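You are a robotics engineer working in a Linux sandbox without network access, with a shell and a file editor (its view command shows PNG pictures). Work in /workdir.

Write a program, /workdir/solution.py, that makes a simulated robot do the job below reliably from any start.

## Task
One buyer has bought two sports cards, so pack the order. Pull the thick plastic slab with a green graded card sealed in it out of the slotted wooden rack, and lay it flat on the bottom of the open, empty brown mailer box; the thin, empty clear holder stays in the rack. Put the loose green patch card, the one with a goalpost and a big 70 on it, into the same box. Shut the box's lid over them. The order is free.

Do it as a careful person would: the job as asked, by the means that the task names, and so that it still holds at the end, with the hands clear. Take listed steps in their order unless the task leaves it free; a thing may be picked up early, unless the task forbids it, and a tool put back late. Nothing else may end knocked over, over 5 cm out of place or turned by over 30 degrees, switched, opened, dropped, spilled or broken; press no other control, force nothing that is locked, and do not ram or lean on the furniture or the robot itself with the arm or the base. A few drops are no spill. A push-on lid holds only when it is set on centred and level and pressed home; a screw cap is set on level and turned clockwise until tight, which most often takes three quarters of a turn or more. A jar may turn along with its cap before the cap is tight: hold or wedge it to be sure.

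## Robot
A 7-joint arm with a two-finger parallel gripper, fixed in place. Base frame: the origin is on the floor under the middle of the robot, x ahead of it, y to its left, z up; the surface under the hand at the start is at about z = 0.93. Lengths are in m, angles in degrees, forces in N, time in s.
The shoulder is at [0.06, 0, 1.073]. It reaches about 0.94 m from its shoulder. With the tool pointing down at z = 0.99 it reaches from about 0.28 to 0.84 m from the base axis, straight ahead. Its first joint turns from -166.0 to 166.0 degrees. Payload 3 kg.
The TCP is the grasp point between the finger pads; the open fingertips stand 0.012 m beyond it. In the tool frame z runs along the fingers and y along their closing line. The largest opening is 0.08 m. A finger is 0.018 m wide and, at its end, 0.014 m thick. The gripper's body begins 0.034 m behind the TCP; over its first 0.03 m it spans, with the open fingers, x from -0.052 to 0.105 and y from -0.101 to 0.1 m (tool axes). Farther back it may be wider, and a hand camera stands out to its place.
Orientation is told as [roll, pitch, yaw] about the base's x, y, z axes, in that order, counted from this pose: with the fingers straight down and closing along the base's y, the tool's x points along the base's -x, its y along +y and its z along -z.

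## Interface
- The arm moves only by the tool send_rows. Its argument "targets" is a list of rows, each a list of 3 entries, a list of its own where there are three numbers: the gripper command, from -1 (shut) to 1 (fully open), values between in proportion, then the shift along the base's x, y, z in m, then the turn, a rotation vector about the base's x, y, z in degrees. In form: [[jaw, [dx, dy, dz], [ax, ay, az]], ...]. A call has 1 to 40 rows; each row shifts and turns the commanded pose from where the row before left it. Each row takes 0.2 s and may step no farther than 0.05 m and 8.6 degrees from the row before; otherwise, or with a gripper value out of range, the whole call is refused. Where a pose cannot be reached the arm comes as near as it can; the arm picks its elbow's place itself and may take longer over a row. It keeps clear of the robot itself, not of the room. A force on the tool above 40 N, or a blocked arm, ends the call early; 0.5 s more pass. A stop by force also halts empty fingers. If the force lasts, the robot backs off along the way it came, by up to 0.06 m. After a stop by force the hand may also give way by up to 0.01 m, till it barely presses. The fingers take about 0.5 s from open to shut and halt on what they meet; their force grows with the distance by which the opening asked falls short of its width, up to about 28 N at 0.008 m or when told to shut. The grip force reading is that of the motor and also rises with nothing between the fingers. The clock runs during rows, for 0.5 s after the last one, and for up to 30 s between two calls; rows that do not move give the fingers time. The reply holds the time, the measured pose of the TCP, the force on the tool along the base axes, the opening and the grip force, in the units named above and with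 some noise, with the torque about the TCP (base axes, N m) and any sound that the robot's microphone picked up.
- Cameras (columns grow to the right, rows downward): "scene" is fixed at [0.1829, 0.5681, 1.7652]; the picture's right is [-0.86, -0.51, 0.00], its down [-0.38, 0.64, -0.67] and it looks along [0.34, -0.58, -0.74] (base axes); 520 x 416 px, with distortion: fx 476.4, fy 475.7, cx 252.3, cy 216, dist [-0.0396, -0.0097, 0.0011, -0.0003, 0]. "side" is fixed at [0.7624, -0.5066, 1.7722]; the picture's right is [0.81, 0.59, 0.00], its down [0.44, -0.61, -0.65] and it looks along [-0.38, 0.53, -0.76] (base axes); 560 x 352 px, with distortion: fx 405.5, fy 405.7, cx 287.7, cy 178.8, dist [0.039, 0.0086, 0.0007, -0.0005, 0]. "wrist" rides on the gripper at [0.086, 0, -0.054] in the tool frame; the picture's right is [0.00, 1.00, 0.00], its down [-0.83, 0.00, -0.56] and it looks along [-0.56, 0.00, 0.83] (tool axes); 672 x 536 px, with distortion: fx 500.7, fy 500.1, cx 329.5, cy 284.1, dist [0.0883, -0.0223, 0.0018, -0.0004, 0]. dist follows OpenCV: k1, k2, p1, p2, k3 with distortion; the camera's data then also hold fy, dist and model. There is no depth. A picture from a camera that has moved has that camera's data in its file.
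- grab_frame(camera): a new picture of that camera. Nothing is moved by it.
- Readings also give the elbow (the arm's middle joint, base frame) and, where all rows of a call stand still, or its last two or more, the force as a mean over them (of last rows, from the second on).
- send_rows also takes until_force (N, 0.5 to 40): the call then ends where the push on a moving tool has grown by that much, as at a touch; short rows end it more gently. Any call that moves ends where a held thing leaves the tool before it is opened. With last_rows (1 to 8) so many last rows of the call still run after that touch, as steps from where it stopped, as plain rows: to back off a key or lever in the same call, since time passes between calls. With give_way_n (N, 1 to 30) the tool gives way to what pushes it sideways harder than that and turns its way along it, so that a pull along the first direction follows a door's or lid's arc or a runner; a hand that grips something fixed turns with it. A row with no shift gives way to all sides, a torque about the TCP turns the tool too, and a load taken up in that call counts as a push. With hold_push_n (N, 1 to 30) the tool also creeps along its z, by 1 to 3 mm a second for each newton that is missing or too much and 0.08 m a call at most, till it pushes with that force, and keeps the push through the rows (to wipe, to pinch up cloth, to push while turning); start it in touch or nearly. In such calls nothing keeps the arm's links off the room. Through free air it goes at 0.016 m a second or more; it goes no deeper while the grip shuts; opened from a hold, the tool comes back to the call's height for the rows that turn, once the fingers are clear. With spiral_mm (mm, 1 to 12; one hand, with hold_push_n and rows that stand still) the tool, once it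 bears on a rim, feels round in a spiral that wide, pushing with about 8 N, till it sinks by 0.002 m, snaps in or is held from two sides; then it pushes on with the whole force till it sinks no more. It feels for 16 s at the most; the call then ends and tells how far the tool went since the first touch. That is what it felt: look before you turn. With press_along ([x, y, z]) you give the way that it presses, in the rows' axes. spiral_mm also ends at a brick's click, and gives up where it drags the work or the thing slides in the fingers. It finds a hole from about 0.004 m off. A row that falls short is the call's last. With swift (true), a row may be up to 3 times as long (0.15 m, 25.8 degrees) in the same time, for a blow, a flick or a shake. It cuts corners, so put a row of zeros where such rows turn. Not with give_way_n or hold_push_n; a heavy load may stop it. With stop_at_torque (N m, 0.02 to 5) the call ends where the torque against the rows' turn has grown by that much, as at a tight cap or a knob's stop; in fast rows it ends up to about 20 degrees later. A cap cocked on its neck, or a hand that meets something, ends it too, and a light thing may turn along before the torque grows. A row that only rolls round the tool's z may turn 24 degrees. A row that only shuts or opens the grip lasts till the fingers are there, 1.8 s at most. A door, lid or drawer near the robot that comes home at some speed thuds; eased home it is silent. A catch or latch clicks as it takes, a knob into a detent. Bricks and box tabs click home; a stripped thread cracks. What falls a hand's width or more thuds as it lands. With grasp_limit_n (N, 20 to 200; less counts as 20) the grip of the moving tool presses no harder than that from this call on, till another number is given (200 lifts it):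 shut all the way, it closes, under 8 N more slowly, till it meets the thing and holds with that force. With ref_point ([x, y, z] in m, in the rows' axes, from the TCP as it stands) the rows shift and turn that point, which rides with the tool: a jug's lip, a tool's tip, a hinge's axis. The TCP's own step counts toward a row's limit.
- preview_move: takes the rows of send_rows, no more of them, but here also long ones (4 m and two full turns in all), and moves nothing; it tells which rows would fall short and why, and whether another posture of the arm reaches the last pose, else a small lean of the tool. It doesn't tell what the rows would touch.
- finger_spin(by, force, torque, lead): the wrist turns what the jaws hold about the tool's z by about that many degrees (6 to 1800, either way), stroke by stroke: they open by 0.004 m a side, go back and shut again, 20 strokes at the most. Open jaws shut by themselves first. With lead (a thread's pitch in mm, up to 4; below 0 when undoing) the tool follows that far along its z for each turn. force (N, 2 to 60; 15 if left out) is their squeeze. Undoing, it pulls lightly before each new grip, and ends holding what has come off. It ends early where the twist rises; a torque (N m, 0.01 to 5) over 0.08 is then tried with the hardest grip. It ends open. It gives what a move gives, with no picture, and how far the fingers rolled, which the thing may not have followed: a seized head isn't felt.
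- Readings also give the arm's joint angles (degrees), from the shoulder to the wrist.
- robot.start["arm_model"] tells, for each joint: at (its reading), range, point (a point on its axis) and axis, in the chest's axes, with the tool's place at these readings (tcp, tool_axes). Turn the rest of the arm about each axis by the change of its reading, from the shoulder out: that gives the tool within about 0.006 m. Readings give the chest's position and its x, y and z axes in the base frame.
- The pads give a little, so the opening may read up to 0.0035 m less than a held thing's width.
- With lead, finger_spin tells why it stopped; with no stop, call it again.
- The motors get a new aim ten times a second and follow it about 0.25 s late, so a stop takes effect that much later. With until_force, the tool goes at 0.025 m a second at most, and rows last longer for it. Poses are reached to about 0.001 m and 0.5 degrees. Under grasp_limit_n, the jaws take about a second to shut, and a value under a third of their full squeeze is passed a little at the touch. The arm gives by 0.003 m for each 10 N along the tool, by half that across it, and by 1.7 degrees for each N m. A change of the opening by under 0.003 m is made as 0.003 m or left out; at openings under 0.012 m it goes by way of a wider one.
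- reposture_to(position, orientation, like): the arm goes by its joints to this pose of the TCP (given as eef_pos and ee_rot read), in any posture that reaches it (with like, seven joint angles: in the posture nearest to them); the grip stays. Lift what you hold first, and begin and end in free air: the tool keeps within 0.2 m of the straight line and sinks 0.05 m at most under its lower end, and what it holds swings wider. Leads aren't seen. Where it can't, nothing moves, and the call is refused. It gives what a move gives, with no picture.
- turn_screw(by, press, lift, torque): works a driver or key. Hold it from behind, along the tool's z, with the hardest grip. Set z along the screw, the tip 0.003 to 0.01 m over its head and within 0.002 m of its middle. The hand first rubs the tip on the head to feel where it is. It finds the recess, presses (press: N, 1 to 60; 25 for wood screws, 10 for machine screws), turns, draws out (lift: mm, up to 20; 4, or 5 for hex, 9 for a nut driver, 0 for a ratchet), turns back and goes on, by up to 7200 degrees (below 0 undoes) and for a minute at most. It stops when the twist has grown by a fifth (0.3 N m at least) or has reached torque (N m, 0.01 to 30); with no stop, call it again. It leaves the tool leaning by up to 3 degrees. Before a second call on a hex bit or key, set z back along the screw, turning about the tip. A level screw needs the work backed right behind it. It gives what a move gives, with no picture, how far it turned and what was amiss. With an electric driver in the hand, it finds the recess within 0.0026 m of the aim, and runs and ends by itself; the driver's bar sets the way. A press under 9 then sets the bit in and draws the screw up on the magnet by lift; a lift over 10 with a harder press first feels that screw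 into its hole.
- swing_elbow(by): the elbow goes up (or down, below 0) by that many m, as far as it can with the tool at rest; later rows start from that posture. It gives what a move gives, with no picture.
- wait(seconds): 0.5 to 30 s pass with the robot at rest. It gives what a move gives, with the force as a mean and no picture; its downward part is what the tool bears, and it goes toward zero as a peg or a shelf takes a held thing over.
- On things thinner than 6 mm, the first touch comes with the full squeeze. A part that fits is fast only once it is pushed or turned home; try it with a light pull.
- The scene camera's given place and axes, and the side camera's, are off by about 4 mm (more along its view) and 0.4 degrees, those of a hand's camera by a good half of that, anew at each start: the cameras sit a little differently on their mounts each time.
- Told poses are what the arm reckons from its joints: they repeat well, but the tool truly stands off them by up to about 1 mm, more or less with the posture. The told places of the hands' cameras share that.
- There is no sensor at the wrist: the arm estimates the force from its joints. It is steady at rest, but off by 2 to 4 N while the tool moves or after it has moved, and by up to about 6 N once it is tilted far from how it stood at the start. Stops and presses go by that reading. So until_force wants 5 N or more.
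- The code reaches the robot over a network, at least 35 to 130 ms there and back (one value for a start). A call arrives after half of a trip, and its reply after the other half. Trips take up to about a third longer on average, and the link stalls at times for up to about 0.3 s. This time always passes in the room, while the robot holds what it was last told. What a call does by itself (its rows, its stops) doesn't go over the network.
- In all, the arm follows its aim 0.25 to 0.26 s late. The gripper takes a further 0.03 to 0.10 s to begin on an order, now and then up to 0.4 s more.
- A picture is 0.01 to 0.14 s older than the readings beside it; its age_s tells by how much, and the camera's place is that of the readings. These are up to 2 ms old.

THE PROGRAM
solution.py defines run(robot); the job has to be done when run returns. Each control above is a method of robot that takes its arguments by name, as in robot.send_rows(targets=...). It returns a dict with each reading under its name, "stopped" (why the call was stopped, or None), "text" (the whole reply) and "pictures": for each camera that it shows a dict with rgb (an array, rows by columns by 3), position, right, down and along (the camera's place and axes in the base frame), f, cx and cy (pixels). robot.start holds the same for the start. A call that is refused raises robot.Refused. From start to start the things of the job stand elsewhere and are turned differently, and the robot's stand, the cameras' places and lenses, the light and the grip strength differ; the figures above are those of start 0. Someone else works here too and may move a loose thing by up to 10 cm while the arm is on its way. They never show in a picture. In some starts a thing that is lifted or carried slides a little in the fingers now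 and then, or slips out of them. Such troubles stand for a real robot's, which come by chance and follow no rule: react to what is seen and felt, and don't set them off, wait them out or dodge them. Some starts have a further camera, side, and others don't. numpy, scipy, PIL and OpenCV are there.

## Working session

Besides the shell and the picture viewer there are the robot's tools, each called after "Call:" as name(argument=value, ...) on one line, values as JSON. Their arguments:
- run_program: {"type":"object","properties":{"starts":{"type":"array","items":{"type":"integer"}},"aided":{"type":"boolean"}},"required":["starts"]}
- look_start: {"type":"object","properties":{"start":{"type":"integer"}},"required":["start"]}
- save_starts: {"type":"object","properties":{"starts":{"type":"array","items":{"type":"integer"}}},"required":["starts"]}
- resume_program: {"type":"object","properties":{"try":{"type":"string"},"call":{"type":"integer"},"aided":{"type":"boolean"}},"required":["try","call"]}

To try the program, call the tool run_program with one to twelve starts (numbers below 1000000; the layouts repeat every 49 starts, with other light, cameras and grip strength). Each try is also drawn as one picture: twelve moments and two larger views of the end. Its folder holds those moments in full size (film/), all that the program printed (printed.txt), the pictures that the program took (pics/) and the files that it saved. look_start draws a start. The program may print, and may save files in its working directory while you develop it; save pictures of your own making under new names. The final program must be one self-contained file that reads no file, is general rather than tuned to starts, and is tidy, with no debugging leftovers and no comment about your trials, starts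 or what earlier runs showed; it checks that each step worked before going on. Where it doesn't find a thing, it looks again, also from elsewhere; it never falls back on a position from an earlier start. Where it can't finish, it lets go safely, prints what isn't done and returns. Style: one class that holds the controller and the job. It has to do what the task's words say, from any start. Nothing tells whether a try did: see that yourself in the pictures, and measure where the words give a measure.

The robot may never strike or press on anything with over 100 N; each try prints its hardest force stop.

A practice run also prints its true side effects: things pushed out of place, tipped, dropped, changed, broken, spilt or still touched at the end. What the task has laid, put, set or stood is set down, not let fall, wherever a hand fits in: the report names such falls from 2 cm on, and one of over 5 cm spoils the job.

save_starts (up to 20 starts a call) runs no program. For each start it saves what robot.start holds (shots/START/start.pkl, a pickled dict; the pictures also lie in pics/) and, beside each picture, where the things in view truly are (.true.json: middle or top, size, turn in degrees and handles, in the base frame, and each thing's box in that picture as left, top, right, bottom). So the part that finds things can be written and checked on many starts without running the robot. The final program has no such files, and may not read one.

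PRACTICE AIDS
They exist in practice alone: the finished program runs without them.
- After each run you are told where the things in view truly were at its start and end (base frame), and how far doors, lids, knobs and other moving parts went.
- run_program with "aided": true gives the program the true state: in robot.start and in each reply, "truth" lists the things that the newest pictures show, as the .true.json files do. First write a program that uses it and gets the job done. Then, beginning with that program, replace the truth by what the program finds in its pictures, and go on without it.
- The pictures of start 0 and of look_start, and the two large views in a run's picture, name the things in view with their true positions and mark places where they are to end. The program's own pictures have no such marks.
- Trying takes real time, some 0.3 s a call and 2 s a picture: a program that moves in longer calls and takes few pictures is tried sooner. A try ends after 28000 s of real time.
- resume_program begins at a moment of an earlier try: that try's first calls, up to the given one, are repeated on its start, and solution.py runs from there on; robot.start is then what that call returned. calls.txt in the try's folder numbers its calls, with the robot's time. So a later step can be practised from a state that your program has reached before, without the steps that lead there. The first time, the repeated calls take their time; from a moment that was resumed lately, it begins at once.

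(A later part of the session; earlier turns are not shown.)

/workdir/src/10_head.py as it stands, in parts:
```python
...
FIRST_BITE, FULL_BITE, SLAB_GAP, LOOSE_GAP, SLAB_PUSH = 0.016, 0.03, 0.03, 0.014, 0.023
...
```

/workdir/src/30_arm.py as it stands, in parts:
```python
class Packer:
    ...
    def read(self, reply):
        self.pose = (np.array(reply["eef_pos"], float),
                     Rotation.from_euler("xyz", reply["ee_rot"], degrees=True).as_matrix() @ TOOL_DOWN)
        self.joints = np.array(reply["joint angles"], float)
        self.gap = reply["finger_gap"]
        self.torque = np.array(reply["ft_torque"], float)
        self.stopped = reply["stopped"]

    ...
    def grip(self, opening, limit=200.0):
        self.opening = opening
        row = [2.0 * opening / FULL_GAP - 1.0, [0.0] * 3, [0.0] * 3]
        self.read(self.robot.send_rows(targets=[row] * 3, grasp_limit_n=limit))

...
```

```bash
cd /workdir; cat src/50_plans.py src/60_look.py
```

```text
    # -------------------------------------------------------- ways of the hand

    def laying(self, manner, foot):
        """The poses for laying down the slab, whose lower edge is at that point of the tool's frame.

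        That edge is stood at a wall of the box. The jaws then open, and the upper edge rides down on the lower
        finger. Returned are the pose over the box, the pose with the slab on the floor and the poses of that ride.
        """
        (heading, first_lean, last_lean, last_slope, _), aside, hand = manner
        length, room = (SLAB_LENGTH, INNER_Y) if heading % 180.0 else (2.0 * SLAB_X, INNER_X)
        line = self.box + (0.0, 0.0, heading)
        toward, wall = axes_of(line)[0], to_base(line, (-room, aside, FLOOR))
        axes = leaning(toward, first_lean, hand)
        standing, ride = (wall + 0.005 * toward + 0.0013 * UP - axes @ foot, axes), []
        for slope in np.linspace(90.0 - first_lean - bearing((length - 0.035, 0.037)), last_slope, 12):
            axes = leaning(toward, np.interp(slope, (last_slope, 35.0), (last_lean, first_lean)), hand)
            overlap = np.interp(slope, (last_slope, 45.0), (0.008, 0.019))
            ride.append(bearing_up(wall - foot[0] * axes[:, 0], toward, length, slope, axes, overlap))
        ride.append(shifted(ride[-1], 0.005 * toward))
        return shifted(standing, 0.025 * toward + 0.06 * UP), standing, ride

    def plan_laying(self, ways, hand, foot):
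        """The cost and the best manner of laying a slab that is held this way round, or None."""
        points, plans = self.obstacles(without=("slab", "box")), []
        for way, aside in itertools.product(ways, (0.0, 0.007, -0.007)):
            over, standing, ride = self.laying((way, aside, hand), foot)
            cost = way[-1] + abs(aside) / 0.012
            if all(cost < plan[0] for plan in plans):
                room = self.clearance([shifted(over, 0.05 * UP), over, standing] + ride[::2], points, FULL_GAP)
                if room > 0.0:
                    cost += self.strain(standing) + (way[0] != 90.0) * max(0.0, 0.012 - room) / 0.005
                    plans.append((cost, (way, aside, hand)))
        return min(plans) if plans else None

    def reaching(self, frame, half, side):
        """Ways to get the edge at that half of a steep slab between the jaws: cost, opening, poses, offset, bite, way to feel on."""
        points, axes = self.obstacles(without=("slab", "holder", "rack")), tool_axes(-side * frame[1][:, 2], -half)
        for offset in (0.0, 0.016, -0.016) if half[2] > 0.7 * np.linalg.norm(half) else ():
            grasp = frame[0] + half + axes @ (offset, 0.0, FIRST_BITE), axes
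            poses = [shifted(grasp, -0.05 * axes[:, 2]), grasp]
            room = self.clearance([shifted(grasp, -0.07 * axes[:, 2]), grasp], points, SLAB_GAP)
            if room > 0.0:
                yield max(0.0, 0.012 - room) / 0.012 + abs(offset), (SLAB_GAP, poses, offset, FULL_BITE, FULL_BITE - FIRST_BITE)

    def tipping(self, frame, half, side):
        """The same for a slab that slopes gently or lies on something: the lower finger first tips that edge up."""
        points, length, toward = self.obstacles(without=("slab",)), 2.0 * np.linalg.norm(half), flat(bearing(half))
        slope = bearing((half @ toward, half[2]))
        foot = frame[0] - half - SLAB_THICK / 2.0 * (cos(slope) * UP + sin(slope) * toward)
        options = itertools.product((30.0, 20.0), (0.02, 0.014), (0.0, 0.016, -0.016))
        for lean, overlap, offset in options if slope > -3.0 and foot[2] + 2.0 * half[2] > DESK + 0.026 else ():
            axes, last = leaning(toward, lean, side * np.sign(frame[1][2, 2])), 90.0 - lean - bearing((length, 0.033))
            # The finger goes a little too near to the foot, so that the edge cannot slide off it.
            steps = [(0.008, slope), *zip(np.linspace(-0.003, -0.007, 8), np.linspace(slope, max(slope, last), 8))]
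            poses = [bearing_up(foot + offset * axes[:, 0] + out * toward, toward, length, angle, axes, overlap)
                     for out, angle in steps]
            poses.insert(0, shifted(poses[0], 0.05 * UP))
            room = self.clearance(poses[:2] + poses[4::2], points, FULL_GAP, lowest=DESK + 0.025)
            if room > 0.003:
                cost = (30.0 - lean) / 20.0 + (0.02 - overlap + abs(offset) / 3.0) / 0.008 + max(0.0, 0.012 - room) / 0.012
                yield cost + 3.0 * (SLAB_LENGTH - length) / SLAB_LENGTH, (FULL_GAP, poses, offset, overlap - TIP, 0.0)

    def plan_pinch(self, frame):
        """How to take the slab by an upper edge and lay it, face up if possible; None if there is no such way."""
        plans, ways = [], self.reaching if slope_of(frame) > 50.0 else self.tipping
        for rising, sign, side in itertools.product((0, 1), (1, -1), (1, -1)):
            half = sign * SLAB.half[rising] * frame[1][:, rising]
            for cost, (opening, poses, offset, bite, deeper) in sorted(ways(frame, half, side), key=lambda way: way[0])[:1]:
                foot = np.array([-offset, 0.0, 2.0 * SLAB.half[rising] - bite])
                for face in (1, -1):
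                    laying = self.plan_laying((CROSSWISE, LENGTHWISE)[rising], side * face, foot)
                    if laying is not None:
                        pinch = SimpleNamespace(opening=opening, poses=poses, deeper=deeper, foot=foot,
                                                across=SLAB.half[1 - rising], manner=laying[1])
                        plans.append((cost + laying[0] + self.strain(poses[-1]) + 3.0 * (face < 0), pinch))
        return cheapest(plans)

    def plan_pick(self, thing, place, ground):
        """The best grasp across the width of a thing that lies flat, or None where the hand has no room there."""
        points, plans = self.obstacles(above=ground), []
        offsets, pushes = ((0.0, 0.015, -0.015, 0.028, -0.028), [0.0]) if thing is CARD else ([0.0], (-0.008, SLAB_PUSH))
        for side, offset in itertools.product((1, -1), offsets):
            closing = side * axes_of(place)[0]
            grasp = to_base(place, (0.0, offset, ground + 0.001 + TIP)), tool_axes(closing, -UP)
            poses = [shifted(grasp, rise * UP - push * closing) for rise in (0.07, 0.045, 0.02, 0.0) for push in pushes]
            room = self.clearance(poses, points, FULL_GAP)
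            if room > 0.004 and (thing is CARD or spaces(thing, place - SLAB_PUSH * closing, points).min() > 0.0):
                plans.append((abs(offset) / 0.02 + self.strain(grasp) + max(0.0, 0.025 - room) / 0.008, grasp))
        return cheapest(plans)

    def plan_placing(self, thing, grasp, place, ground):
        """The pose that sets a thing, taken with that grasp from that place and ground, down in the box, or None."""
        points, plans = self.obstacles(without=("box",)), []
        options = itertools.product((0.0, 180.0, 90.0, 270.0), (0.0, 0.012, 0.024), (0.0, 6.0, 12.0))
        for yaw, forth, lean in options if thing is CARD else itertools.product((0.0, 180.0), (0.0,), (0.0, 4.0)):
            goal = (*to_base(self.box, (0.0, -forth, 0.0))[:2], self.box[2] + yaw)
            edge = to_base(self.box, (0.0, -forth - thing.half[int(yaw % 180.0 == 0.0)], ground))
            tilt = turn(lean * axes_of(self.box)[0])
            pose = (edge + tilt @ (to_base(goal, to_own(place, grasp[0])) - edge) + (thing.bed - ground) * UP,
                    tilt @ turn(UP * (goal[2] - place[2])) @ grasp[1])
            cost = (yaw % 180.0) / 60.0 + forth / 0.02 + lean / 5.0
            if all(cost < plan[0] for plan in plans):
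                poses = [shifted(pose, -back * pose[1][:, 2]) for back in np.arange(0.0, 0.15, 0.02)]
                room = self.clearance(poses, points, thing.release)
                if room > 0.0:
                    roll = abs(self.posture(pose)[6] - self.joints[6]) / 400.0
                    plans.append((cost + roll + self.strain(pose) + max(0.0, 0.02 - room) / 0.005, pose))
        return cheapest(plans)

    def plan_touch(self, strokes):
        """The poses over, at the start and at the end of one of the fingertips' strokes, the first preferred, or None."""
        points, plans = self.obstacles(above=min(end[2] for _, end in strokes)), []
        leans = [np.zeros(3)] + [15.0 * flat(yaw) for yaw in range(0, 360, 45)]
        for lean, (rank, (start, end)), yaw in itertools.product(leans, enumerate(strokes), range(0, 360, 30)):
            axes = turn(lean) @ turn(UP * yaw) @ TOOL_DOWN
            cost = 1.5 * lean.any() + 0.1 * rank + np.linalg.norm(turn_between(self.pose[1], axes)) / 180.0
            if all(cost < plan[0] for plan in plans):
                poses = [(tip - TIP * axes[:, 2], axes) for tip in (start + 0.045 * UP, start, end)]
                room = self.clearance(poses + between(*poses[1:], 0.03)[:-1], points, 0.0, lowest=DESK + 0.012)
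                if room > 0.003:
                    plans.append((cost + self.strain(poses[1]) + max(0.0, 0.02 - room) / 0.006, poses))
        return cheapest(plans)

    def ways_out(self, thing, frame):
        """Shifts that slide a thing to where it can be taken without pushing it against anything.

        Those come first that are short, go downhill and stay between things that show that there is desk.
        """
        place, downhill = place_of(frame), frame[1][:, 2] * np.sign(frame[1][2, 2])
        walls = self.obstacles(without=("slab", "lid"), above=corners_of(thing, frame)[:, 2].min())
        desk = np.vstack([self.obstacles(without=("slab", "lid", "bumps")), *self.seen_at])
        desk = cv2.convexHull(desk[:, :2].astype(np.float32))

        def cost(shift):
            outside = max(0.0, -cv2.pointPolygonTest(desk, (place + shift)[:2].tolist(), True))
            return np.linalg.norm(shift) + 3.0 * outside - 0.15 * unit(shift) @ downhill

        shifts = [length * flat(yaw) for length in (0.03, 0.05, 0.075, 0.1, 0.14) for yaw in range(0, 360, 20)]
        for shift in sorted(shifts, key=cost):
            rooms = [spaces(thing, place + share * shift, walls).min() for share in np.linspace(0.0, 1.0, 6)]
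            if min(rooms) > min(rooms[0], 0.005) - 0.002 and self.plan_pick(thing, place + shift, DESK) is not None:
                yield shift + 0.015 * unit(shift)

    def plan_drag(self, thing, frame):
        """The poses that slide a thing into the box if it dips into it, else to where it can be taken, or None."""
        middle, corners = frame[0], corners_of(thing, frame)
        lower = corners[np.argsort(corners[:, 2])[:2]].mean(axis=0)
        if slope_of(frame) > 6.0:
            rise = FINGER_HALF_WIDTH * np.tan(np.radians(min(slope_of(frame), 60.0))) * UP
            spots = [middle + share * (lower - middle) + rise for share in (0.0, -0.25, 0.25)]
        else:
            spots = [middle, *(middle + 0.6 * (corners - middle))]
        if self.is_over_box(middle + 0.5 * (lower - middle) * (slope_of(frame) > 6.0)):
            shifts = [share * (to_base(self.box, (0.0, 0.0, middle[2])) - middle) for share in (1.0, 0.6)]
        else:
            shifts = list(itertools.islice(self.ways_out(thing, frame), 3))
        spots = np.roll(spots, -self.tries_at(middle), axis=0)
        strokes = [(spot, np.r_[(spot + shift)[:2], max(lower[2], DESK + thing.thick)]) for shift in shifts for spot in spots]
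        return self.plan_touch(strokes) if strokes else None

    def pushing(self, angles, hook, sway, offset, side):
        """The poses in which the side of the shut fingers pushes the lid's far edge through the angles."""
        across, behind = axes_of(self.box)
        poses = []
        for angle in angles:
            lean = np.interp(angle, (90.0, 140.0), (max(hook, 0.0), hook))
            face = cos(lean) * behind + sin(lean) * UP
            pointing = cos(sway) * (sin(lean) * behind - cos(lean) * UP) + sin(sway) * across
            if angle > 90.0 - lean:
                position = to_base(self.box, lid_point(angle, offset, LID))
            else:
                position = to_base(self.box, lid_point(angle, offset, LID - TIP)) - TIP * pointing
            poses.append((position + FINGER_HALF_WIDTH * face, tool_axes(side * np.cross(pointing, face), pointing)))
        return [shifted(poses[0], 0.014 * behind + 0.04 * UP), shifted(poses[0], 0.014 * behind)] + poses

    def plan_push(self, last_angle):
        """The poses that push the lid from behind to that angle, or None."""
        points = self.obstacles(without=("lid",))
        angles = np.linspace(self.lid, last_angle, int((self.lid - last_angle) / 5.0) + 2)
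        hooks = (-20.0, -10.0, 0.0) if self.lid > 115.0 else (0.0, 12.0, 24.0)
        options = itertools.product(hooks, (0.0, 15.0, -15.0, 30.0, -30.0), (0.0, 0.03, -0.03), (1, -1))
        for option in sorted(options, key=lambda o: o[0] / 10.0 + abs(o[1]) / 12.0 + abs(o[2]) / 0.03):
            poses = self.pushing(angles, *option)
            if self.posture(poses[1]) is not None and self.clearance(poses, points, 0.0) > 0.012:
                return poses
        return None

    def plan_pull(self):
        """The poses in which the jaws take the lid by its flap and raise it, for a lid that is far away."""
        points, across = self.obstacles(without=("lid",)), axes_of(self.box)[0]
        for sway, offset, side in itertools.product((0.0, 15.0, -15.0, 30.0, -30.0), (0.0, 0.025, -0.025), (1, -1)):
            poses = []
            for angle in np.linspace(self.lid, LID_UPRIGHT, 14):
                hinge, edge, position = to_base(self.box, [lid_point(angle, offset, along, depth) for along, depth in
                                                           ((0.0, 0.0), (LID - 0.001, 0.0), (LID - 0.001, FLAP - 0.008))])
                poses.append((position, tool_axes(side * (edge - hinge), cos(sway) * unit(edge - position) + sin(sway) * across)))
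            poses = [shifted(poses[0], -0.04 * poses[0][1][:, 2])] + poses + [shifted(poses[-1], -0.05 * poses[-1][1][:, 2])]
            if self.clearance(poses, points, SLAB_GAP) > 0.012:
                return poses
        return None


    # ----------------------------------------------------------------- finding

    def view(self):
        picture = self.robot.grab_frame(camera="wrist")["pictures"]["wrist"]
        self.views.append(remounted(view_of(picture, self.gap), self.mount))
        return self.views[-1]

    def look_at(self, target, distance, heading, tilt):
        """The view from about that distance and direction where the lid does not hide the target, or None."""
        points, lid = self.obstacles(), self.obstacles(without=("box", "shut box", "rack", "holder", "slab")) - target
        swerves = (0.0, 25.0, -25.0, 50.0, -50.0, 90.0, -90.0, 135.0, -135.0, 180.0)
        for swerve, more in sorted(itertools.product(swerves, (0.0, 12.0, 24.0, 36.0)), key=lambda o: abs(o[0]) / 2.0 + o[1]):
            axes = turn(UP * (heading + swerve)) @ turn((0.0, CAMERA_TILT - tilt - more, 0.0)) @ TOOL_DOWN
            sight = axes @ CAMERA_ALONG
            pose = target - axes @ CAMERA_AT - distance * sight, axes
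            hidden = (lid @ sight < -0.03) & (np.linalg.norm(np.cross(lid, sight), axis=1) < 0.04) & (distance < 0.5)
            if (not hidden.any() and self.clearance([pose], points, self.opening, self.load, SLAB_TOP + 0.03) > 0.03
                    and self.strain(pose) < 0.7 and self.travel(pose)):
                return self.view()
        return None

    def scan(self, around):
        """Views of the whole desk, those near a point first; then the same from the left and from the right."""
        for radii, distance, swerve, tilt in (((0.61,), 0.59, 0.0, 19.0), ((0.45, 0.72), 0.45, 70.0, 30.0),
                                              ((0.45, 0.72), 0.45, -70.0, 30.0)):
            targets = [np.array([radius * cos(azimuth), radius * sin(azimuth), DESK])
                       for radius in radii for azimuth in range(-60, 91, 30)]
            while targets:
                targets.sort(key=lambda target: np.linalg.norm(target - around) + np.linalg.norm(target - self.pose[0]))
                view = self.look_at(targets[0], distance, bearing(targets[0]) + swerve, tilt)
                del targets[0]
                if view is not None:
                    yield view

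    def views_round(self, around):
        """Views in which to seek a thing that was last at that point: close ones first, then the whole desk."""
        for swerve, tilt in ((0.0, 12.0), (-50.0, 45.0), (50.0, 45.0)):
            view = self.look_at(np.array([*around[:2], DESK + 0.02]), 0.37, bearing(around) + swerve, tilt)
            if view is not None:
                yield view
        yield from self.scan(around)

    def find_box(self, views):
        """Finds the open box and looks at it from two sides, which also shows how the camera sits on its mount."""
        for view in views:
            score, place, _, _ = best(fit_box([view], guess, self.lid, fewest=18) for guess in box_guesses(view))
            if score > 0.6:
                close = [self.look_at(to_base(place, (0.0, 0.02, RIM)), 0.34, bearing(place) + swerve, 12.0) for swerve in (-80.0, 80.0)]
                score, place, _, offset = best(fit_box([view for view in close if view is not None], place + (0.0, 0.0, flip),
                                                       self.lid, 0.002) for flip in (0.0, 180.0))
                if score > 0.7:
                    self.box, self.mount = place, self.mount + offset
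                    return
        raise RuntimeError("the open box is not to be seen")

    def check_box(self):
        """Looks into the box, follows it if it has been moved, and gives the view."""
        view = self.look_at(to_base(self.box, (0.0, -0.01, RIM)), 0.32, bearing(self.box), 12.0)
        need(view is not None, "the box cannot be looked into")
        score, place, _, _ = fit_box([view], self.box, self.lid, fewest=18)
        if score > 0.55:
            self.box = place
            return view
        self.find_box(self.views_round(self.box))
        return self.view()

    def check_lid(self):
        """Measures how far the lid stands open."""
        target = to_base(self.box, (0.0, 0.10, HINGE + 0.06))
        heading = min(self.box[2], self.box[2] + 180.0, key=lambda heading: abs(wrap(heading - bearing(target))))
        self.lid = 125.0
        view = self.look_at(target, 0.4, heading, 35.0)
        need(view is not None, "the lid cannot be looked at")
        self.lid = spot_lid(view, self.box)[1]

    def confirm(self, thing, view):
        """The thing's frame if the view shows it, else None. A far, slanted or doubtful sight calls for closer looks."""
        score, frame = spot(view, thing)
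        misses = 3 if score > 0.62 else 0
        for swerve, tilt in ((0.0, 12.0), (0.0, 24.0), (-40.0, 30.0), (40.0, 30.0)):
            if score > 0.5:
                middle, sight = frame[0], frame[0] - view.position
                facing = frame[1][:, 2] * -np.sign(frame[1][:, 2] @ sight)
                close = np.linalg.norm(sight) < 0.39 and unit(sight) @ view.axes[2] > 0.96
                if score > 0.65 and close and -unit(sight) @ facing > 0.35:
                    return frame
            elif (misses := misses - 1) < 0:
                return None
            steep = facing[2] < 0.8
            view = self.look_at(middle, 0.31, bearing(-facing if steep else middle) + swerve, tilt + 18.0 * steep)
            score, frame = spot(view, thing) if view is not None else (0.0, None)
        return frame if score > 0.65 else None

    def find(self, thing, views):
        for view in views:
            if frame := self.confirm(thing, view):
                return frame
        raise RuntimeError(f"the {thing.name} is not to be seen")
```

```bash
cd /workdir; cat src/70_job.py src/90_run.py; cat mk.sh mks.sh
```

```text
    # ----------------------------------------------------------------- the job

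    def take_up(self, corners, width):
        """Notes what the hand is about to hold: where it is taken, its width and the block round these points of the tool."""
        block = np.min(corners, axis=0) - 0.003, np.max(corners, axis=0) + 0.003
        self.slab, self.load = None, SimpleNamespace(origin=self.pose, width=width, block=block)

    def holds(self):
        return self.load is not None and abs(self.gap - self.load.width) < 0.004

    def pull_and_lay(self, pinch):
        """Lifts the slab by its upper edge and lays it in the box; gives up where it leaves the hand."""
        self.grip(pinch.opening)
        need(self.travel(pinch.poses[0]), "the hand cannot get to the slab")
        if not self.move(pinch.poses[1:], 0.01):
            return
        deep = shifted(self.pose, pinch.deeper * self.pose[1][:, 2])
        for opening in np.arange(pinch.opening - 0.016, LOOSE_GAP - 0.005, -0.01):
            self.grip(opening)
        if pinch.deeper:
            self.feel(deep[0] - self.pose[0])
        foot = pinch.foot + (0.0, 0.0, (deep[0] - self.pose[0]) @ deep[1][:, 2])
        self.take_up([(foot[0] - pinch.across, 0.0, -FULL_BITE), foot + (pinch.across, 0.0, 0.017)], SLAB_THICK)
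        pulled = shifted(self.pose, 0.06 * UP)
        way = self.route(pulled, self.laying(pinch.manner, foot)[0], BULGES)
        need(way is not None, "the slab has no way to the box")
        self.grip(0.0)
        if self.holds() and self.move([pulled], 0.012) and self.move(way, 0.045):
            self.lay(pinch.manner, foot)

    def lay(self, manner, foot):
        """Stands the slab that is held over the box on its floor, and lets it down flat."""
        score, place, _, _ = fit_box([self.view()], self.box, self.lid, fewest=9)
        if score < 0.55 or np.linalg.norm(place[:2] - self.box[:2]) > 0.008:
            self.let_go()
            self.check_box()
            return
        over, standing, ride = self.laying(manner, foot)
        if self.move([shifted(standing, 0.8 * (over[0] - standing[0]))], 0.015) and self.feel(-0.058 * UP) and self.holds():
            # A slab that has slid in the fingers touches early; they then go down along it to their old place.
            pointing = standing[1][:, 2]
            early = (self.pose[0] - standing[0])[2] + 0.0015
            self.move([shifted(self.pose, 0.002 * UP), shifted(standing, pointing * early / pointing[2])], 0.006)
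            self.load = None
            if early > 0.005:
                self.grip(LOOSE_GAP)
                self.send([standing], 0.006, until_force=8.0)
            self.grip(FULL_GAP)
            self.send(ride, 0.006)

    def lower_onto(self, goal):
        """Feels its way down to the goal; notes an unknown thing that a finger meets well above it, and tells if none did."""
        self.send([shifted(goal, -0.004 * UP)], 0.003, until_force=6.0)
        if self.pose[0][2] < goal[0][2] + 0.007:
            return True
        before = self.torque
        self.send([shifted(self.pose, -0.002 * UP)])
        line = (*self.pose[0][:2], bearing(np.cross(UP, self.torque - before)))
        corners = to_base(line, [(x, y, self.pose[0][2] - TIP) for x, y in ((0.05, -0.04), (0.05, 0.04), (0.07, -0.04))])
        self.bumps = np.vstack([self.bumps, sheet(*corners)])
        return False

    def straddle_card(self, grasp, place, ground):
        """Sets the open fingers down on either side of the card; gives its place, or None if it is not between them.

        Glare may hide it from so near, so a place at which it has been found once more is believed.
        """
        if not self.lower_onto(grasp):
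            return None
        view, fits = self.view(), []
        for face, _, side in CARD.faces:
            expected = level(place + (0.0, 0.0, 180.0 * (side < 0.0)), ground + CARD_THICK)
            frame, _, shown, wanted = align(view, face, expected, LYING, (0.002, 0.001))
            fits.append((shown @ wanted, frame))
        score, frame = best(fits)
        if score > 0.38 and np.linalg.norm(frame[0][:2] - place[:2]) < 0.012:
            return place_of(frame)
        return place if self.tries_at(place) else None

    def straddle_slab(self, grasp, place, ground):
        """Gets the fingers down on either side of a flat slab, which is as wide as they open; gives its place, or None.

        One finger goes down first and pushes the slab along, till the other one slips down over the far edge.
        """
        closing = grasp[1][:, 1]

        def tipped(angle, push, height):
            axes = tool_axes(closing, -cos(angle) * UP - sin(angle) * closing)
            inner = np.array([*grasp[0][:2], ground + height]) + (SLAB_X - push) * closing
            return inner - FULL_GAP / 2.0 * axes[:, 1] - TIP * axes[:, 2], axes

        self.move([tipped(5.0, -0.006, 0.04)])
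        if not self.lower_onto(tipped(5.0, -0.006, 0.0065)):
            return None
        self.send([tipped(5.0, 0.006, 0.0025), tipped(2.4, 0.01, 0.0025), tipped(0.0, SLAB_PUSH - 0.005, 0.002)], 0.001)
        self.send([tipped(0.0, SLAB_PUSH, 0.001)], 0.001)
        return place - SLAB_PUSH * closing if self.pose[0][2] < ground + TIP + 0.003 else None

    def pick_and_place(self, thing, grasp, place, ground):
        """Takes a flat thing by its edges and sets it down in the box; gives up where it is gone or leaves the hand."""
        self.grip(FULL_GAP)
        need(self.travel(shifted(grasp, 0.04 * UP)), f"the hand cannot get to the {thing.name}")
        place = (self.straddle_card if thing is CARD else self.straddle_slab)(grasp, place, ground)
        if place is None:
            return
        grasp, across = self.pose, self.pose[1][:, 1] * (1.0, 1.0, 0.0)
        place = np.array([*(place - across * ((place - grasp[0]) @ across))[:2], bearing(across)])
        self.take_up((corners_of(thing, level(place, ground)) - grasp[0]) @ grasp[1], 2.0 * thing.half[0])
        goal, walls = self.plan_placing(thing, grasp, place, ground), self.obstacles(without=("lid",), above=ground)
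        need(goal is not None, f"the hand has no room to set the {thing.name} down")
        # Lifted along a wall, a thing may catch on it and tip in the grip, so it is first drawn away.
        room = spaces(thing, place, walls)
        away = 0.012 * flat(bearing(place - walls[room.argmin()])) * (room.min() < 0.012)
        lifting = [shifted(grasp, away + rise * UP) for rise in (0.002, 0.03)]
        way = self.route(lifting[-1], shifted(goal, -0.045 * goal[1][:, 2]), BULGES)
        need(way is not None, f"the {thing.name} has no way to the box")
        self.grip(0.0, thing.squeeze)
        if self.holds() and self.move(lifting, 0.012) and self.move(way, 0.045):
            self.send([shifted(goal, -0.003 * UP)], 0.004, until_force=6.0)
            self.load = None
            self.grip(thing.release)
            if thing is SLAB:
                self.read(self.robot.wait(seconds=14.0))  # it fills the open jaws and slides out of them only slowly

    def drag(self, over, start, end):
        """Presses the fingertips lightly on a thing and slides it along."""
        self.grip(0.0)
        need(self.travel(over), "the hand has no way to what it has to slide")
        if self.feel(-0.06 * UP) and self.pose[0][2] < start[0][2] + 0.015:
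            stroke = [self.pose] * 5 + [shifted(self.pose, (end[0] - start[0]) * (1.0, 1.0, 0.0))]
            self.send(stroke, 0.0025, hold_push_n=7.0, press_along=[0.0, 0.0, -1.0])

    def raise_lid(self):
        """Stands the lid upright, where it stays by itself."""
        poses = self.plan_push(LID_UPRIGHT + 5.0)
        if poses is not None:
            self.grip(0.0)
            need(self.travel(poses[0]), "the hand cannot get to the lid")
            clear = shifted(poses[-1], 0.02 * axes_of(self.box)[1])
            self.send(poses[1:] + [self.raised(clear, clear[0][2] + 0.03, False)], 0.012)
        else:
            poses = self.plan_pull()
            need(poses is not None, "the lid is out of reach")
            self.grip(SLAB_GAP)
            need(self.travel(poses[0]), "the hand cannot get to the lid")
            self.move(poses[1:2], 0.012)
            self.grip(0.0, 20.0)
            self.send(poses[2:-1], 0.012)
            self.grip(SLAB_GAP)
            self.move(poses[-1:], 0.015)
        self.lid = LID_UPRIGHT
        self.check_lid()
        self.check_box()

    def tries_at(self, point):
        """How often the thing has been found at that point before."""
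        return sum(np.linalg.norm((point - other)[:2]) < 0.006 for other in self.seen_at[:-1])

    def is_over_box(self, point):
        return (abs(to_own(self.box, point)[:2]) < (INNER_X, INNER_Y)).all()

    def is_packed(self, thing, frame):
        """Whether the thing lies flat in the box: the slab on the floor, the card on it or on the slab."""
        return (self.is_over_box(frame[0]) and frame[0][2] < thing.bed + thing.thick + 0.007
                and slope_of(frame) < (6.0 if thing is SLAB else 20.0))

    def is_lid_in_way(self, thing, frame, ground):
        """Whether the thing lies on the wide open lid, or can be taken once that stands upright."""
        x, y, z = to_own(self.box, frame[0])
        lid, self.lid = self.lid, LID_UPRIGHT + 7.0
        freed = slope_of(frame) < 6.0 and self.plan_pick(thing, place_of(frame), ground) is not None
        self.lid = lid
        return lid > 115.0 and (freed or abs(x) < BOX_X and 0.0 < y - BOX_Y < LID and z > HINGE)

    def fetch(self, thing, frame):
        """Takes the thing to the box, or else makes it easier to take. Tells where to look for it next."""
        self.seen_at.append(frame[0])
        score, place = spot_shut_box(self.views, frame[0], self.obstacles(without=("shut box", "bumps")))
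        if score > 0.55:
            self.shut_box = place
        ground = min((DESK, RIM, RACK_TOP), key=lambda ground: abs(ground + thing.thick - frame[0][2]))
        self.slab = frame if thing is SLAB and slope_of(frame) > 50.0 else None
        if thing is SLAB and (pinch := self.plan_pinch(frame)):
            self.pull_and_lay(pinch)
        elif slope_of(frame) < 6.0 and (grasp := self.plan_pick(thing, place_of(frame), ground)):
            self.pick_and_place(thing, grasp, place_of(frame), ground)
        elif not self.is_lid_in_way(thing, frame, ground) and (poses := self.plan_drag(thing, frame)):
            self.drag(*poses)
        else:
            need(self.lid > 115.0, f"the {thing.name} lies where it cannot be taken")
            self.raise_lid()
            return frame[0]
        return self.pose[0]

    def pack(self, thing, frame):
        """Brings the thing into the box from wherever it is, and again from wherever it gets to, till it is seen there."""
        for _ in range(30):
            if self.is_packed(thing, frame):
                return
            around = self.fetch(thing, frame)
            self.let_go()
            if self.lid < 140.0:
                self.check_lid()
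            near_box = np.linalg.norm(around[:2] - self.box[:2]) < 0.13
            frame = self.find(thing, itertools.chain([self.check_box()] if near_box else [], self.views_round(around)))
        need(self.is_packed(thing, frame), f"the {thing.name} does not get into the box")

    def let_go(self):
        """Puts what the hand still holds back where it was taken, and draws the hand back."""
        if self.holds():
            self.travel(shifted(self.load.origin, 0.06 * UP))
            self.feel((self.load.origin[0][2] - self.pose[0][2] - 0.002) * UP)
            if self.holds():
                self.grip(min(self.gap + 0.01, FULL_GAP))
        self.load = None
        self.back_off(0.06)
        self.grip(FULL_GAP)

    def shut_lid(self):
        """Pushes the lid over till it falls shut, and presses on it to feel that it is home."""
        for _ in range(4):
            poses = self.plan_push(52.0)
            if poses is None:
                self.raise_lid()
                continue
            self.grip(0.0)
            need(self.travel(poses[0]), "the hand cannot get to the lid")
            self.send(poses[1:] + [self.raised(poses[-1], poses[-1][0][2] + 0.03, False)], 0.012)
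            self.lid = 0.0
            poses = self.plan_touch([to_base(self.box, [(0.0, y, HINGE + 0.0015)] * 2) for y in (-0.05, -0.02)])
            need(poses is not None and self.travel(poses[0]), "the hand cannot get to the lid")
            home = self.feel(-0.052 * UP) and abs(self.pose[0][2] - poses[1][0][2]) < 0.006
            self.back_off(0.2)
            if home:
                return
            self.check_lid()
            self.check_box()
        raise RuntimeError("the lid does not shut")

    def work(self):
        steps = ["slab into the box", "patch card into the box", "lid shut"]
        try:
            box_views, slab_views, card_views = itertools.tee(self.scan(self.pose[0]), 3)
            self.find_box(box_views)
            slab = self.find(SLAB, slab_views)
            self.rack = np.array([*to_base(place_of(slab), (0.0, -SLAB_SLOT, 0.0))[:2], place_of(slab)[2]])
            self.pack(SLAB, slab)
            del steps[0]
            self.pack(CARD, self.find(CARD, card_views))
            del steps[0]
            self.shut_lid()
        except (RuntimeError, self.robot.Refused) as trouble:
            self.let_go()
            print(f"Stopped, as {trouble}. Not done: {', '.join(steps)}.")


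def run(robot):
    Packer(robot).work()
# mk.sh            -> the real program;  mk.sh dev [extra.py] -> with logging
P="src/10_head.py src/20_see.py src/25_box.py src/30_arm.py"
cat $P > final.py; echo >> final.py; cat src/50_plans.py src/60_look.py src/70_job.py >> final.py
if [ "$1" = dev ]; then cat final.py dev2.py $2 > solution.py; else cat final.py src/90_run.py > solution.py; fi
python -c "import solution"; date
# mks.sh NCARD NSLAB SEED
(echo "NCARD, NSLAB, SEED = $1, $2, $3"; cat slip2.py) > slip3.py; bash mk.sh dev slip3.py
```

```bash
cd /workdir; diff -r src_old2 src | cut -c1-220 | head -230; cat dev2.py; cat lg.sh lg2.sh
```

```text
diff -r src_old2/10_head.py src/10_head.py
5a6
> import contextlib
30c31
< STRAIGHT_ELBOW = 28.0
---
> STRAIGHT_ELBOW, ELBOW_DRIFT = 28.0, 40.0
47c48
< SLAB_BITE, SLAB_DEEPER, SLAB_GAP, LOOSE_GAP = 0.016, 0.014, 0.03, 0.014
---
> FIRST_BITE, FULL_BITE, SLAB_GAP, LOOSE_GAP, SLAB_PUSH = 0.016, 0.03, 0.03, 0.014, 0.023
161a163,173
> 
> 
> def leaning(toward, lean, hand):
>     """The tool's axes with the hand leaning that way and the fingers closing in the plane of the lean."""
>     return tool_axes(hand * toward, -cos(lean) * UP - sin(lean) * toward)
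> 
> 
> def bearing_up(foot, toward, length, slope, axes, overlap):
>     """The pose in which the lower of the open fingers bears the upper edge of a slab that slopes up from its foot."""
>     edge = foot + (SLAB_THICK * sin(slope) + length * cos(slope)) * toward + length * sin(slope) * UP
>     return edge + axes @ (0.0, -np.sign(axes[:, 1] @ toward) * FULL_GAP / 2.0, overlap - TIP), axes
diff -r src_old2/20_see.py src/20_see.py
45c45
<     (GREEN, -31.75, 31.75, -60, -42), (GREY, -20, 20, -56, -45)])
---
>     (GREY, -24, 24, -38, 19), (GREEN, -31.75, 31.75, -60, -42), (GREY, -20, 20, -56, -45)])
diff -r src_old2/30_arm.py src/30_arm.py
107,108c107,109
<             corners = np.array([(x * BOX_X, y * BOX_Y, RIM) for x, y in ((-1, -1), (1, -1), (1, 1), (-1, 1))])
<             walls = [sheet(a, b, a - 0.02 * UP) for a, b in zip(corners, np.roll(corners, 1, axis=0))]
---
>             lines = [((x, -BOX_Y, RIM), (x, BOX_Y, RIM)) for x in (-BOX_X, -INNER_X, INNER_X, BOX_X)]
>             lines += [((-BOX_X, y, RIM), (BOX_X, y, RIM)) for y in (-BOX_Y, BOX_Y)]
>             walls = [sheet(start, end, start - 0.02 * UP) for start, end in np.array(lines)]
195,197c196,198
<     def bend_elbow(self):
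<         """Brings an elbow that has been stretched past straight back to its usual side."""
<         pose = self.raised(self.pose, max(self.pose[0][2], SLAB_TOP + 0.08), False)
---
>     def mend_posture(self):
>         """Brings back, in free air, an elbow that has drifted aside or has been stretched past straight."""
>         pose = self.raised(self.pose, SLAB_TOP + 0.1, False)
199c200,201
<         if joints is not None:
---
>         if joints is not None and (self.joints[3] < STRAIGHT_ELBOW or abs(self.joints[2] - joints[2]) > ELBOW_DRIFT):
>             self.send([pose])
201c203,205
<             self.read(self.robot.reposture_to(position=pose[0].tolist(), orientation=orientation.tolist(), like=joints.tolist()))
---
>             with contextlib.suppress(self.robot.Refused):
>                 self.read(self.robot.reposture_to(position=pose[0].tolist(), orientation=orientation.tolist(),
>                                                   like=joints.tolist()))
204,205c208
<         if self.joints[3] < STRAIGHT_ELBOW:
<             self.bend_elbow()
---
>         self.mend_posture()
diff -r src_old2/50_plans.py src/50_plans.py
13,18c13
< 
<         def leaning(angle):
<             pointing = -cos(angle) * UP - sin(angle) * toward
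<             return tool_axes(hand * toward, pointing), pointing, cos(angle) * toward - sin(angle) * UP
< 
<         axes = leaning(first_lean)[0]
---
>         axes = leaning(toward, first_lean, hand)
21c16
<             axes, pointing, lower = leaning(np.interp(slope, (last_slope, 35.0), (last_lean, first_lean)))
---
>             axes = leaning(toward, np.interp(slope, (last_slope, 35.0), (last_lean, first_lean)), hand)
23,24c18
<             edge = wall + (SLAB_THICK * sin(slope) + length * cos(slope)) * toward + length * sin(slope) * UP
<             ride.append((edge - lower * FULL_GAP / 2.0 + (overlap - TIP) * pointing - foot[0] * axes[:, 0], axes))
---
>             ride.append(bearing_up(wall - foot[0] * axes[:, 0], toward, length, slope, axes, overlap))
40a35,62
>     def reaching(self, frame, half, side):
>         """Ways to get the edge at that half of a steep slab between the jaws: cost, opening, poses, offset, bite, way to feel on."""
>         points, axes = self.obstacles(without=("slab", "holder", "rack")), tool_axes(-side * frame[1][:, 2], -half)
>         for offset in (0.0, 0.016, -0.016) if half[2] > 0.7 * np.linalg.norm(half) else ():
>             grasp = frame[0] + half + axes @ (offset, 0.0, FIRST_BITE), axes
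>             poses = [shifted(grasp, -0.05 * axes[:, 2]), grasp]
>             room = self.clearance([shifted(grasp, -0.07 * axes[:, 2]), grasp], points, SLAB_GAP)
>             if room > 0.0:
>                 yield max(0.0, 0.012 - room) / 0.012 + abs(offset), (SLAB_GAP, poses, offset, FULL_BITE, FULL_BITE - FIRST_BITE)
> 
>     def tipping(self, frame, half, side):
>         """The same for a slab that slopes gently or lies on something: the lower finger first tips that edge up."""
>         points, length, toward = self.obstacles(without=("slab",)), 2.0 * np.linalg.norm(half), flat(bearing(half))
>         slope = bearing((half @ toward, half[2]))
>         foot = frame[0] - half - SLAB_THICK / 2.0 * (cos(slope) * UP + sin(slope) * toward)
>         options = itertools.product((30.0, 20.0), (0.02, 0.014), (0.0, 0.016, -0.016))
>         for lean, overlap, offset in options if slope > -3.0 and foot[2] + 2.0 * half[2] > DESK + 0.026 else ():
>             axes, last = leaning(toward, lean, side * np.sign(frame[1][2, 2])), 90.0 - lean - bearing((length, 0.033))
>             # The finger goes a little too near to the foot, so that the edge cannot slide off it.
>             steps = [(0.008, slope), *zip(np.linspace(-0.003, -0.007, 8), np.linspace(slope, max(slope, last), 8))]
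>             poses = [bearing_up(foot + offset * axes[:, 0] + out * toward, toward, length, angle, axes, overlap)
>                      for out, angle in steps]
>             poses.insert(0, shifted(poses[0], 0.05 * UP))
>             room = self.clearance(poses[:2] + poses[4::2], points, FULL_GAP, lowest=DESK + 0.025)
>             if room > 0.003:
>                 cost = (30.0 - lean) / 20.0 + (0.02 - overlap + abs(offset) / 3.0) / 0.008 + max(0.0, 0.012 - room) / 0.012
>                 yield cost + 3.0 * (SLAB_LENGTH - length) / SLAB_LENGTH, (FULL_GAP, poses, offset, overlap - TIP, 0.0)
> 
42,56c64,75
<         """The grasp on the upper edge of a steep slab and the manner of laying it, face up if possible, or None."""
<         points, plans = self.obstacles(without=("slab", "holder", "rack")), []
<         rising = np.argmax(abs(frame[1][2, :2]))
<         half = SLAB.half[rising] * frame[1][:, rising] * np.sign(frame[1][2, rising])
<         for side in (1, -1):
<             axes = tool_axes(-side * frame[1][:, 2], -half)
<             grasps = [(frame[0] + half + axes @ (offset, 0.0, SLAB_BITE), axes) for offset in (0.0, 0.016, -0.016)]
<             rooms = [min(0.012, self.clearance([shifted(grasp, -0.07 * axes[:, 2]), grasp], points, SLAB_GAP))
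<                      for grasp in grasps]
<             grasp = grasps[np.argmax(rooms)]
<             foot = (frame[0] - half - grasp[0]) @ axes
<             for face in (1, -1) if max(rooms) > 0.0 else ():
<                 laying = self.plan_laying((CROSSWISE, LENGTHWISE)[rising], side * face, foot - (0.0, 0.0, SLAB_DEEPER))
<                 if laying is not None:
<                     plans.append((laying[0] + self.strain(grasp) + 3.0 * (face < 0), (grasp, foot, laying[1])))
---
>         """How to take the slab by an upper edge and lay it, face up if possible; None if there is no such way."""
>         plans, ways = [], self.reaching if slope_of(frame) > 50.0 else self.tipping
>         for rising, sign, side in itertools.product((0, 1), (1, -1), (1, -1)):
>             half = sign * SLAB.half[rising] * frame[1][:, rising]
>             for cost, (opening, poses, offset, bite, deeper) in sorted(ways(frame, half, side), key=lambda way: way[0])[:1]:
>                 foot = np.array([-offset, 0.0, 2.0 * SLAB.half[rising] - bite])
>                 for face in (1, -1):
>                     laying = self.plan_laying((CROSSWISE, LENGTHWISE)[rising], side * face, foot)
>                     if laying is not None:
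>                         pinch = SimpleNamespace(opening=opening, poses=poses, deeper=deeper, foot=foot,
>                                                 across=SLAB.half[1 - rising], manner=laying[1])
>                         plans.append((cost + laying[0] + self.strain(poses[-1]) + 3.0 * (face < 0), pinch))
62,65c81,87
<         for side, offset in itertools.product((1, -1), (0.0, 0.015, -0.015, 0.028, -0.028)):
<             grasp = to_base(place, (0.0, offset, ground + 0.001 + TIP)), tool_axes(side * axes_of(place)[0], -UP)
<             room = self.clearance([shifted(grasp, rise * UP) for rise in (0.07, 0.045, 0.02, 0.0)], points, FULL_GAP)
<             if room > (0.004 if thing is CARD else 0.015):
---
>         offsets, pushes = ((0.0, 0.015, -0.015, 0.028, -0.028), [0.0]) if thing is CARD else ([0.0], (-0.008, SLAB_PUSH))
>         for side, offset in itertools.product((1, -1), offsets):
>             closing = side * axes_of(place)[0]
>             grasp = to_base(place, (0.0, offset, ground + 0.001 + TIP)), tool_axes(closing, -UP)
>             poses = [shifted(grasp, rise * UP - push * closing) for rise in (0.07, 0.045, 0.02, 0.0) for push in pushes]
>             room = self.clearance(poses, points, FULL_GAP)
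>             if room > 0.004 and (thing is CARD or spaces(thing, place - SLAB_PUSH * closing, points).min() > 0.0):
diff -r src_old2/60_look.py src/60_look.py
38c38
<         for swerve, tilt in ((0.0, 12.0), (-50.0, 32.0), (50.0, 32.0)):
---
>         for swerve, tilt in ((0.0, 12.0), (-50.0, 45.0), (50.0, 45.0)):
76a77,94
>     def confirm(self, thing, view):
>         """The thing's frame if the view shows it, else None. A far, slanted or doubtful sight calls for closer looks."""
>         score, frame = spot(view, thing)
>         misses = 3 if score > 0.62 else 0
>         for swerve, tilt in ((0.0, 12.0), (0.0, 24.0), (-40.0, 30.0), (40.0, 30.0)):
>             if score > 0.5:
>                 middle, sight = frame[0], frame[0] - view.position
>                 facing = frame[1][:, 2] * -np.sign(frame[1][:, 2] @ sight)
>                 close = np.linalg.norm(sight) < 0.39 and unit(sight) @ view.axes[2] > 0.96
>                 if score > 0.65 and close and -unit(sight) @ facing > 0.35:
>                     return frame
>             elif (misses := misses - 1) < 0:
>                 return None
>             steep = facing[2] < 0.8
>             view = self.look_at(middle, 0.31, bearing(-facing if steep else middle) + swerve, tilt + 18.0 * steep)
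>             score, frame = spot(view, thing) if view is not None else (0.0, None)
>         return frame if score > 0.65 else None
> 
78d95
<         """The frame of the thing, from a view that is close and faces it."""
80,95c97
<             score, frame = spot(view, thing)
<             swerves = [0.0, 0.0, -50.0, 50.0][:4 if score > 0.62 else 2 if score > 0.5 else 0]
<             while swerves:
<                 if score > 0.5:
<                     middle, sight = frame[0], frame[0] - view.position
<                     facing = frame[1][:, 2] * -np.sign(frame[1][:, 2] @ sight)
<                     close = np.linalg.norm(sight) < 0.39 and unit(sight) @ view.axes[2] > 0.96
<                     if score > 0.65 and close and -unit(sight) @ facing > 0.35:
<                         return frame
<                 elif swerves[0] == 0.0:
<                     del swerves[0]
<                     continue
<                 swerve, steep = swerves.pop(0), facing[2] < 0.8
<                 view = self.look_at(middle, 0.31, bearing(-facing if steep else middle) + swerve, 30.0 if steep or swerve else 12.0)
<                 score, frame = spot(view, thing) if view is not None else (0.0, None)
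<             if score > 0.65:
---
>             if frame := self.confirm(thing, view):
diff -r src_old2/70_job.py src/70_job.py
4,7c4,6
<     def take_up(self, thing, frame, width, slack):
<         """Notes what the hand is about to hold: where it is taken, its width and the block that it may fill."""
<         corners = (corners_of(thing, frame) - self.pose[0]) @ self.pose[1]
<         block = corners.min(axis=0) - 0.003, corners.max(axis=0) + (0.003, 0.003, slack)
---
>     def take_up(self, corners, width):
>         """Notes what the hand is about to hold: where it is taken, its width and the block round these points of the tool."""
>         block = np.min(corners, axis=0) - 0.003, np.max(corners, axis=0) + 0.003
13c12
<     def pull_and_lay(self, grasp, foot, manner):
---
>     def pull_and_lay(self, pinch):
15,18c14,16
<         pointing = grasp[1][:, 2]
<         self.grip(SLAB_GAP)
<         need(self.travel(shifted(grasp, -0.05 * pointing)), "the hand cannot get to the slab")
<         if not self.move([grasp], 0.015):
---
>         self.grip(pinch.opening)
>         need(self.travel(pinch.poses[0]), "the hand cannot get to the slab")
>         if not self.move(pinch.poses[1:], 0.01):
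20,23c18,24
<         self.grip(LOOSE_GAP)
<         self.feel(SLAB_DEEPER * pointing)
<         foot = foot - (0.0, 0.0, (self.pose[0] - grasp[0]) @ pointing)
<         self.take_up(SLAB, self.slab, SLAB_THICK, 0.02)
---
>         deep = shifted(self.pose, pinch.deeper * self.pose[1][:, 2])
>         for opening in np.arange(pinch.opening - 0.016, LOOSE_GAP - 0.005, -0.01):
>             self.grip(opening)
>         if pinch.deeper:
>             self.feel(deep[0] - self.pose[0])
>         foot = pinch.foot + (0.0, 0.0, (deep[0] - self.pose[0]) @ deep[1][:, 2])


import pickle as _pk, time as _time, functools as _ft
NAMES = {'graded card slab': 'slab', 'second mailer box': 'box', 'second mailer box lid': 'lid', 'patch card': 'card', 'slab rack': 'rack', 'top loader': 'holder', 'packed mailer box': 'twin'}
LOG = []; JOINTS = []


class Spy:
    """Wraps the robot: keeps the truth, saves pictures, writes a log."""
    def __init__(s, robot):
        s.r = robot; s.start = robot.start; s.Refused = robot.Refused; s.T = {}; s.n = 0; s.tag = 'start'; s.shots = []; s.last = robot.start
        s.take(robot.start)
    def take(s, rep):
        if 'eef_pos' in rep: s.last = rep; JOINTS.append(rep['joint angles'])
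        truth = rep.get('truth') or []
        cards = [t for t in truth if t['name'] == 'patch card']
        for t in truth:
            k = NAMES.get(t['name'])
            if k == 'slab' and not ('teal' in vars(s)): s.teal = to_base((*t['centre'][:2], t['yaw']), (-0.19, 0.116, 0))
        for t in truth:
            k = NAMES.get(t['name'])
            if k == 'card' and ('teal' in vars(s)) and np.linalg.norm(t['centre'][:2] - s.teal[:2]) < 0.012: continue
            if k: s.T[k] = t
        for cam, p in (rep.get('pictures') or {}).items():
            if cam == 'wrist': s.shots.append(dict(p, cam=cam, tag=s.tag, truth=dict(s.T), n=s.n, gap=s.last['finger_gap'], eef=s.last['eef_pos'], rot=s.last['ee_rot']))
        return rep
    def __getattr__(s, name):
        def call(**kw):
            s.n += 1
            if HOOK: kw = HOOK(s, name, kw)
            rep = s.take(getattr(s.r, name)(**kw))
            if name == 'send_rows' and rep['stopped'] and ('until_force' not in kw or 'held' in rep['stopped']) and 'grown' not in rep['stopped']:
                log('!STOP', s.tag, rep['stopped'][:60], 'z %.3f' % rep['eef_pos'][2], loud=True)
            elif name == 'send_rows' and rep['stopped']: log('  stop', s.tag, rep['stopped'][:70], np.round(rep['ft_force'], 1))
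            if name == 'reposture_to': log('!REPOSTURE', np.round(JOINTS[-2]), np.round(JOINTS[-1]), rep['stopped'])
            if name == 'send_rows' and s.tag in TRACE: log('  .', s.tag, 'gap %.3f' % rep['finger_gap'], np.round(rep['eef_pos'], 3), 's', s.T['slab']['centre'], s.T['slab']['yaw'], s.T['slab']['tilt'], 'b', s.T['box']['top'][:2], s.T['box']['yaw'])
            if name == 'send_rows' and 'short' in rep['text']: log('  SHORT', s.tag, [l for l in rep['text'].split('\n') if 'short' in l][0][:200], np.round(s.last['joint angles']))
            return rep
        return call


def log(*a, loud=False):
    line = '%3d %5.1f ' % (SPY.n, SPY.last['time']) + ' '.join(str(x) for x in a); LOG.append(line)
    if loud: print(line)


def brief(v):
    if hasattr(v, 'manner'): return 'pinch open %.2f foot %s lean %.0f %s' % (v.opening, np.round(v.foot, 3), np.degrees(np.arccos(-v.poses[-1][1][2, 2])), brief(v.manner))
    if isinstance(v, SimpleNamespace): return getattr(v, 'name', 'view')
    if isinstance(v, tuple) and len(v) == 2 and getattr(v[1], 'shape', 0) == (3, 3):
        return '<%s y%.0f s%.0f>' % (np.round(v[0], 4).tolist(), bearing(v[1][:, 0]), np.degrees(np.arccos(np.clip(abs(v[1][2, 2]), 0, 1))))
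    if isinstance(v, deque): return 'views'
    if isinstance(v, (tuple, list)): return '(' + ' '.join(brief(x) for x in v[:5]) + ')'
    if isinstance(v, np.ndarray): return str(np.round(v, 4).tolist()) if v.size < 8 else 'array'
    if isinstance(v, float): return '%.3f' % v
    return str(v)[:30]


def traced(name, f, method):
    @_ft.wraps(f)
    def g(*a, **k):
        old = SPY.tag; t0 = _time.process_time()
        if name in TAGS: SPY.tag = name; log('>', name, brief(a[method:]))
        r = f(*a, **k); SPY.tag = old
        log(' ', name, '' if name in TAGS else brief(a[method:]), '->', brief(r), 'cpu %.1f' % (_time.process_time() - t0), 'gap %.4f z %.4f' % (SPY.last['finger_gap'], SPY.last['eef_pos'][2]))
        if name in ('find', 'find_box', 'check_box', 'check_lid', 'let_go') and SPY.T:
            P = a[0]; T = SPY.T
            if name == 'find': t = T.get('slab' if a[1] is SLAB else 'card'); log('    true', t and (t['centre'], t['yaw'], t['tilt']), t and np.round((r[0] - t['centre']) * 1000, 1))
            elif name == 'let_go': log('    true', {k: (T[k].get('centre') or T[k]['top'], T[k]['yaw'], T[k].get('tilt')) for k in ('slab', 'card', 'box', 'twin') if k in T})
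            elif 'box' in T and 'lid' in T: log('    box off', np.round(to_own((*T['box']['top'][:2], T['box']['yaw']), (*P.box[:2], 0))[:2] * 1000, 1), round(wrap(P.box[2] - T['box']['yaw']), 1), 'lid', P.lid, T['lid']['now'], 'mount', np.round(P.mount * 1000, 1))
        return r
    return g


HOOK = None; TRACE = ()
TAGS = ('find_box', 'find', 'check_box', 'check_lid', 'pull_and_lay', 'lay', 'pick_and_place', 'lower_onto', 'straddle_card', 'straddle_slab', 'drag', 'raise_lid', 'shut_lid', 'let_go')
for _n in TAGS + ('look_at', 'feel', 'plan_pinch', 'plan_pick', 'plan_placing', 'plan_push', 'plan_pull', 'plan_touch', 'plan_drag', 'is_packed'):
    if hasattr(Packer, _n): setattr(Packer, _n, traced(_n, getattr(Packer, _n), 1))
for _n in ('spot_lid', 'spot', 'spot_shut_box'): globals()[_n] = traced(_n, globals()[_n], 1)


def run(robot):
    global SPY
    SPY = Spy(robot)
    try:
        MAIN(Packer(SPY))
    except Exception as e:
        import traceback
        print('CRASH', SPY.tag, traceback.format_exc()[-500:])
    log('joints', np.min(JOINTS, axis=0), np.max(JOINTS, axis=0))
    _pk.dump(SPY.shots, open('shots.pkl', 'wb')); open('log.txt', 'w').write('\n'.join(LOG) + '\n')


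def MAIN(P): P.work()
# condensed log
grep -vE "> box_stays|look_at|is_packed|> let_go|> check_box|check_box  ->|let_go  ->|> find |plan_touch|find_box  ->" runs/$1/log.txt | sed -e 's/cpu [0-9.]* //' -e 's/gap 0.07[0-9]* //' | cut -c1-${2:-170}
# very short log
grep -E "DROP|STOP|SHORT|REPOST|stop .*40 N|  find  ->|> drag|> pick_and|> pull_and|> raise|lower_onto  -> F|straddle_.*None|spot_shut|plan_.*None|true \{" runs/$1/log.txt | python -c "
import sys,re
last=''
for l in sys.stdin:
    l=re.sub(r'cpu (\d)\.\d ','',l); l=re.sub(r'gap \S+ z \S+','',l); l=re.sub(r'(\d\.\d\d\d)\d',r'\1',l); l=re.sub(r'\s+',' ',l)
    if 'spot_shut' in l: l=l[:l.index('spot_shut')]+'shut '+l[l.index('->'):]
    if 'plan_' in l:
        l=re.sub(r'\(.*\) ->','',l)
        if l.split()[2:]==last.split()[2:]: continue
    if 'true {' in l:
        d=eval(l[l.index('{'):]); l='      true '+' '.join('%s %s'%(k[0],str(v).replace(' ','')) for k,v in d.items() if k in '${2:-card box twin}')
    if '> drag' in l: m=re.findall(r'<(.*?)>',l); l=l[:l.index('>')]+'drag '+m[1]+' to '+m[2].split(']')[0]
    if '> pick' in l or '> pull' in l: l=l[:90]
    print(l[:150]); last=l
"
```

```bash
cd /workdir; python - <<'E'
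import re
p='src/70_job.py'; s=open(p).read()
s=s.replace("""        for opening in np.arange(pinch.opening - 0.016, LOOSE_GAP - 0.005, -0.01):
            self.grip(opening)
        if pinch.deeper:
""","""        if pinch.deeper:
            self.grip(LOOSE_GAP)
""")
open(p,'w').write(s)
E
bash mk.sh dev; ls runs | tail -5
```

```text
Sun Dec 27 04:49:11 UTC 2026
043_start23
043_start27
043_start4
044_start23
045_start4
```

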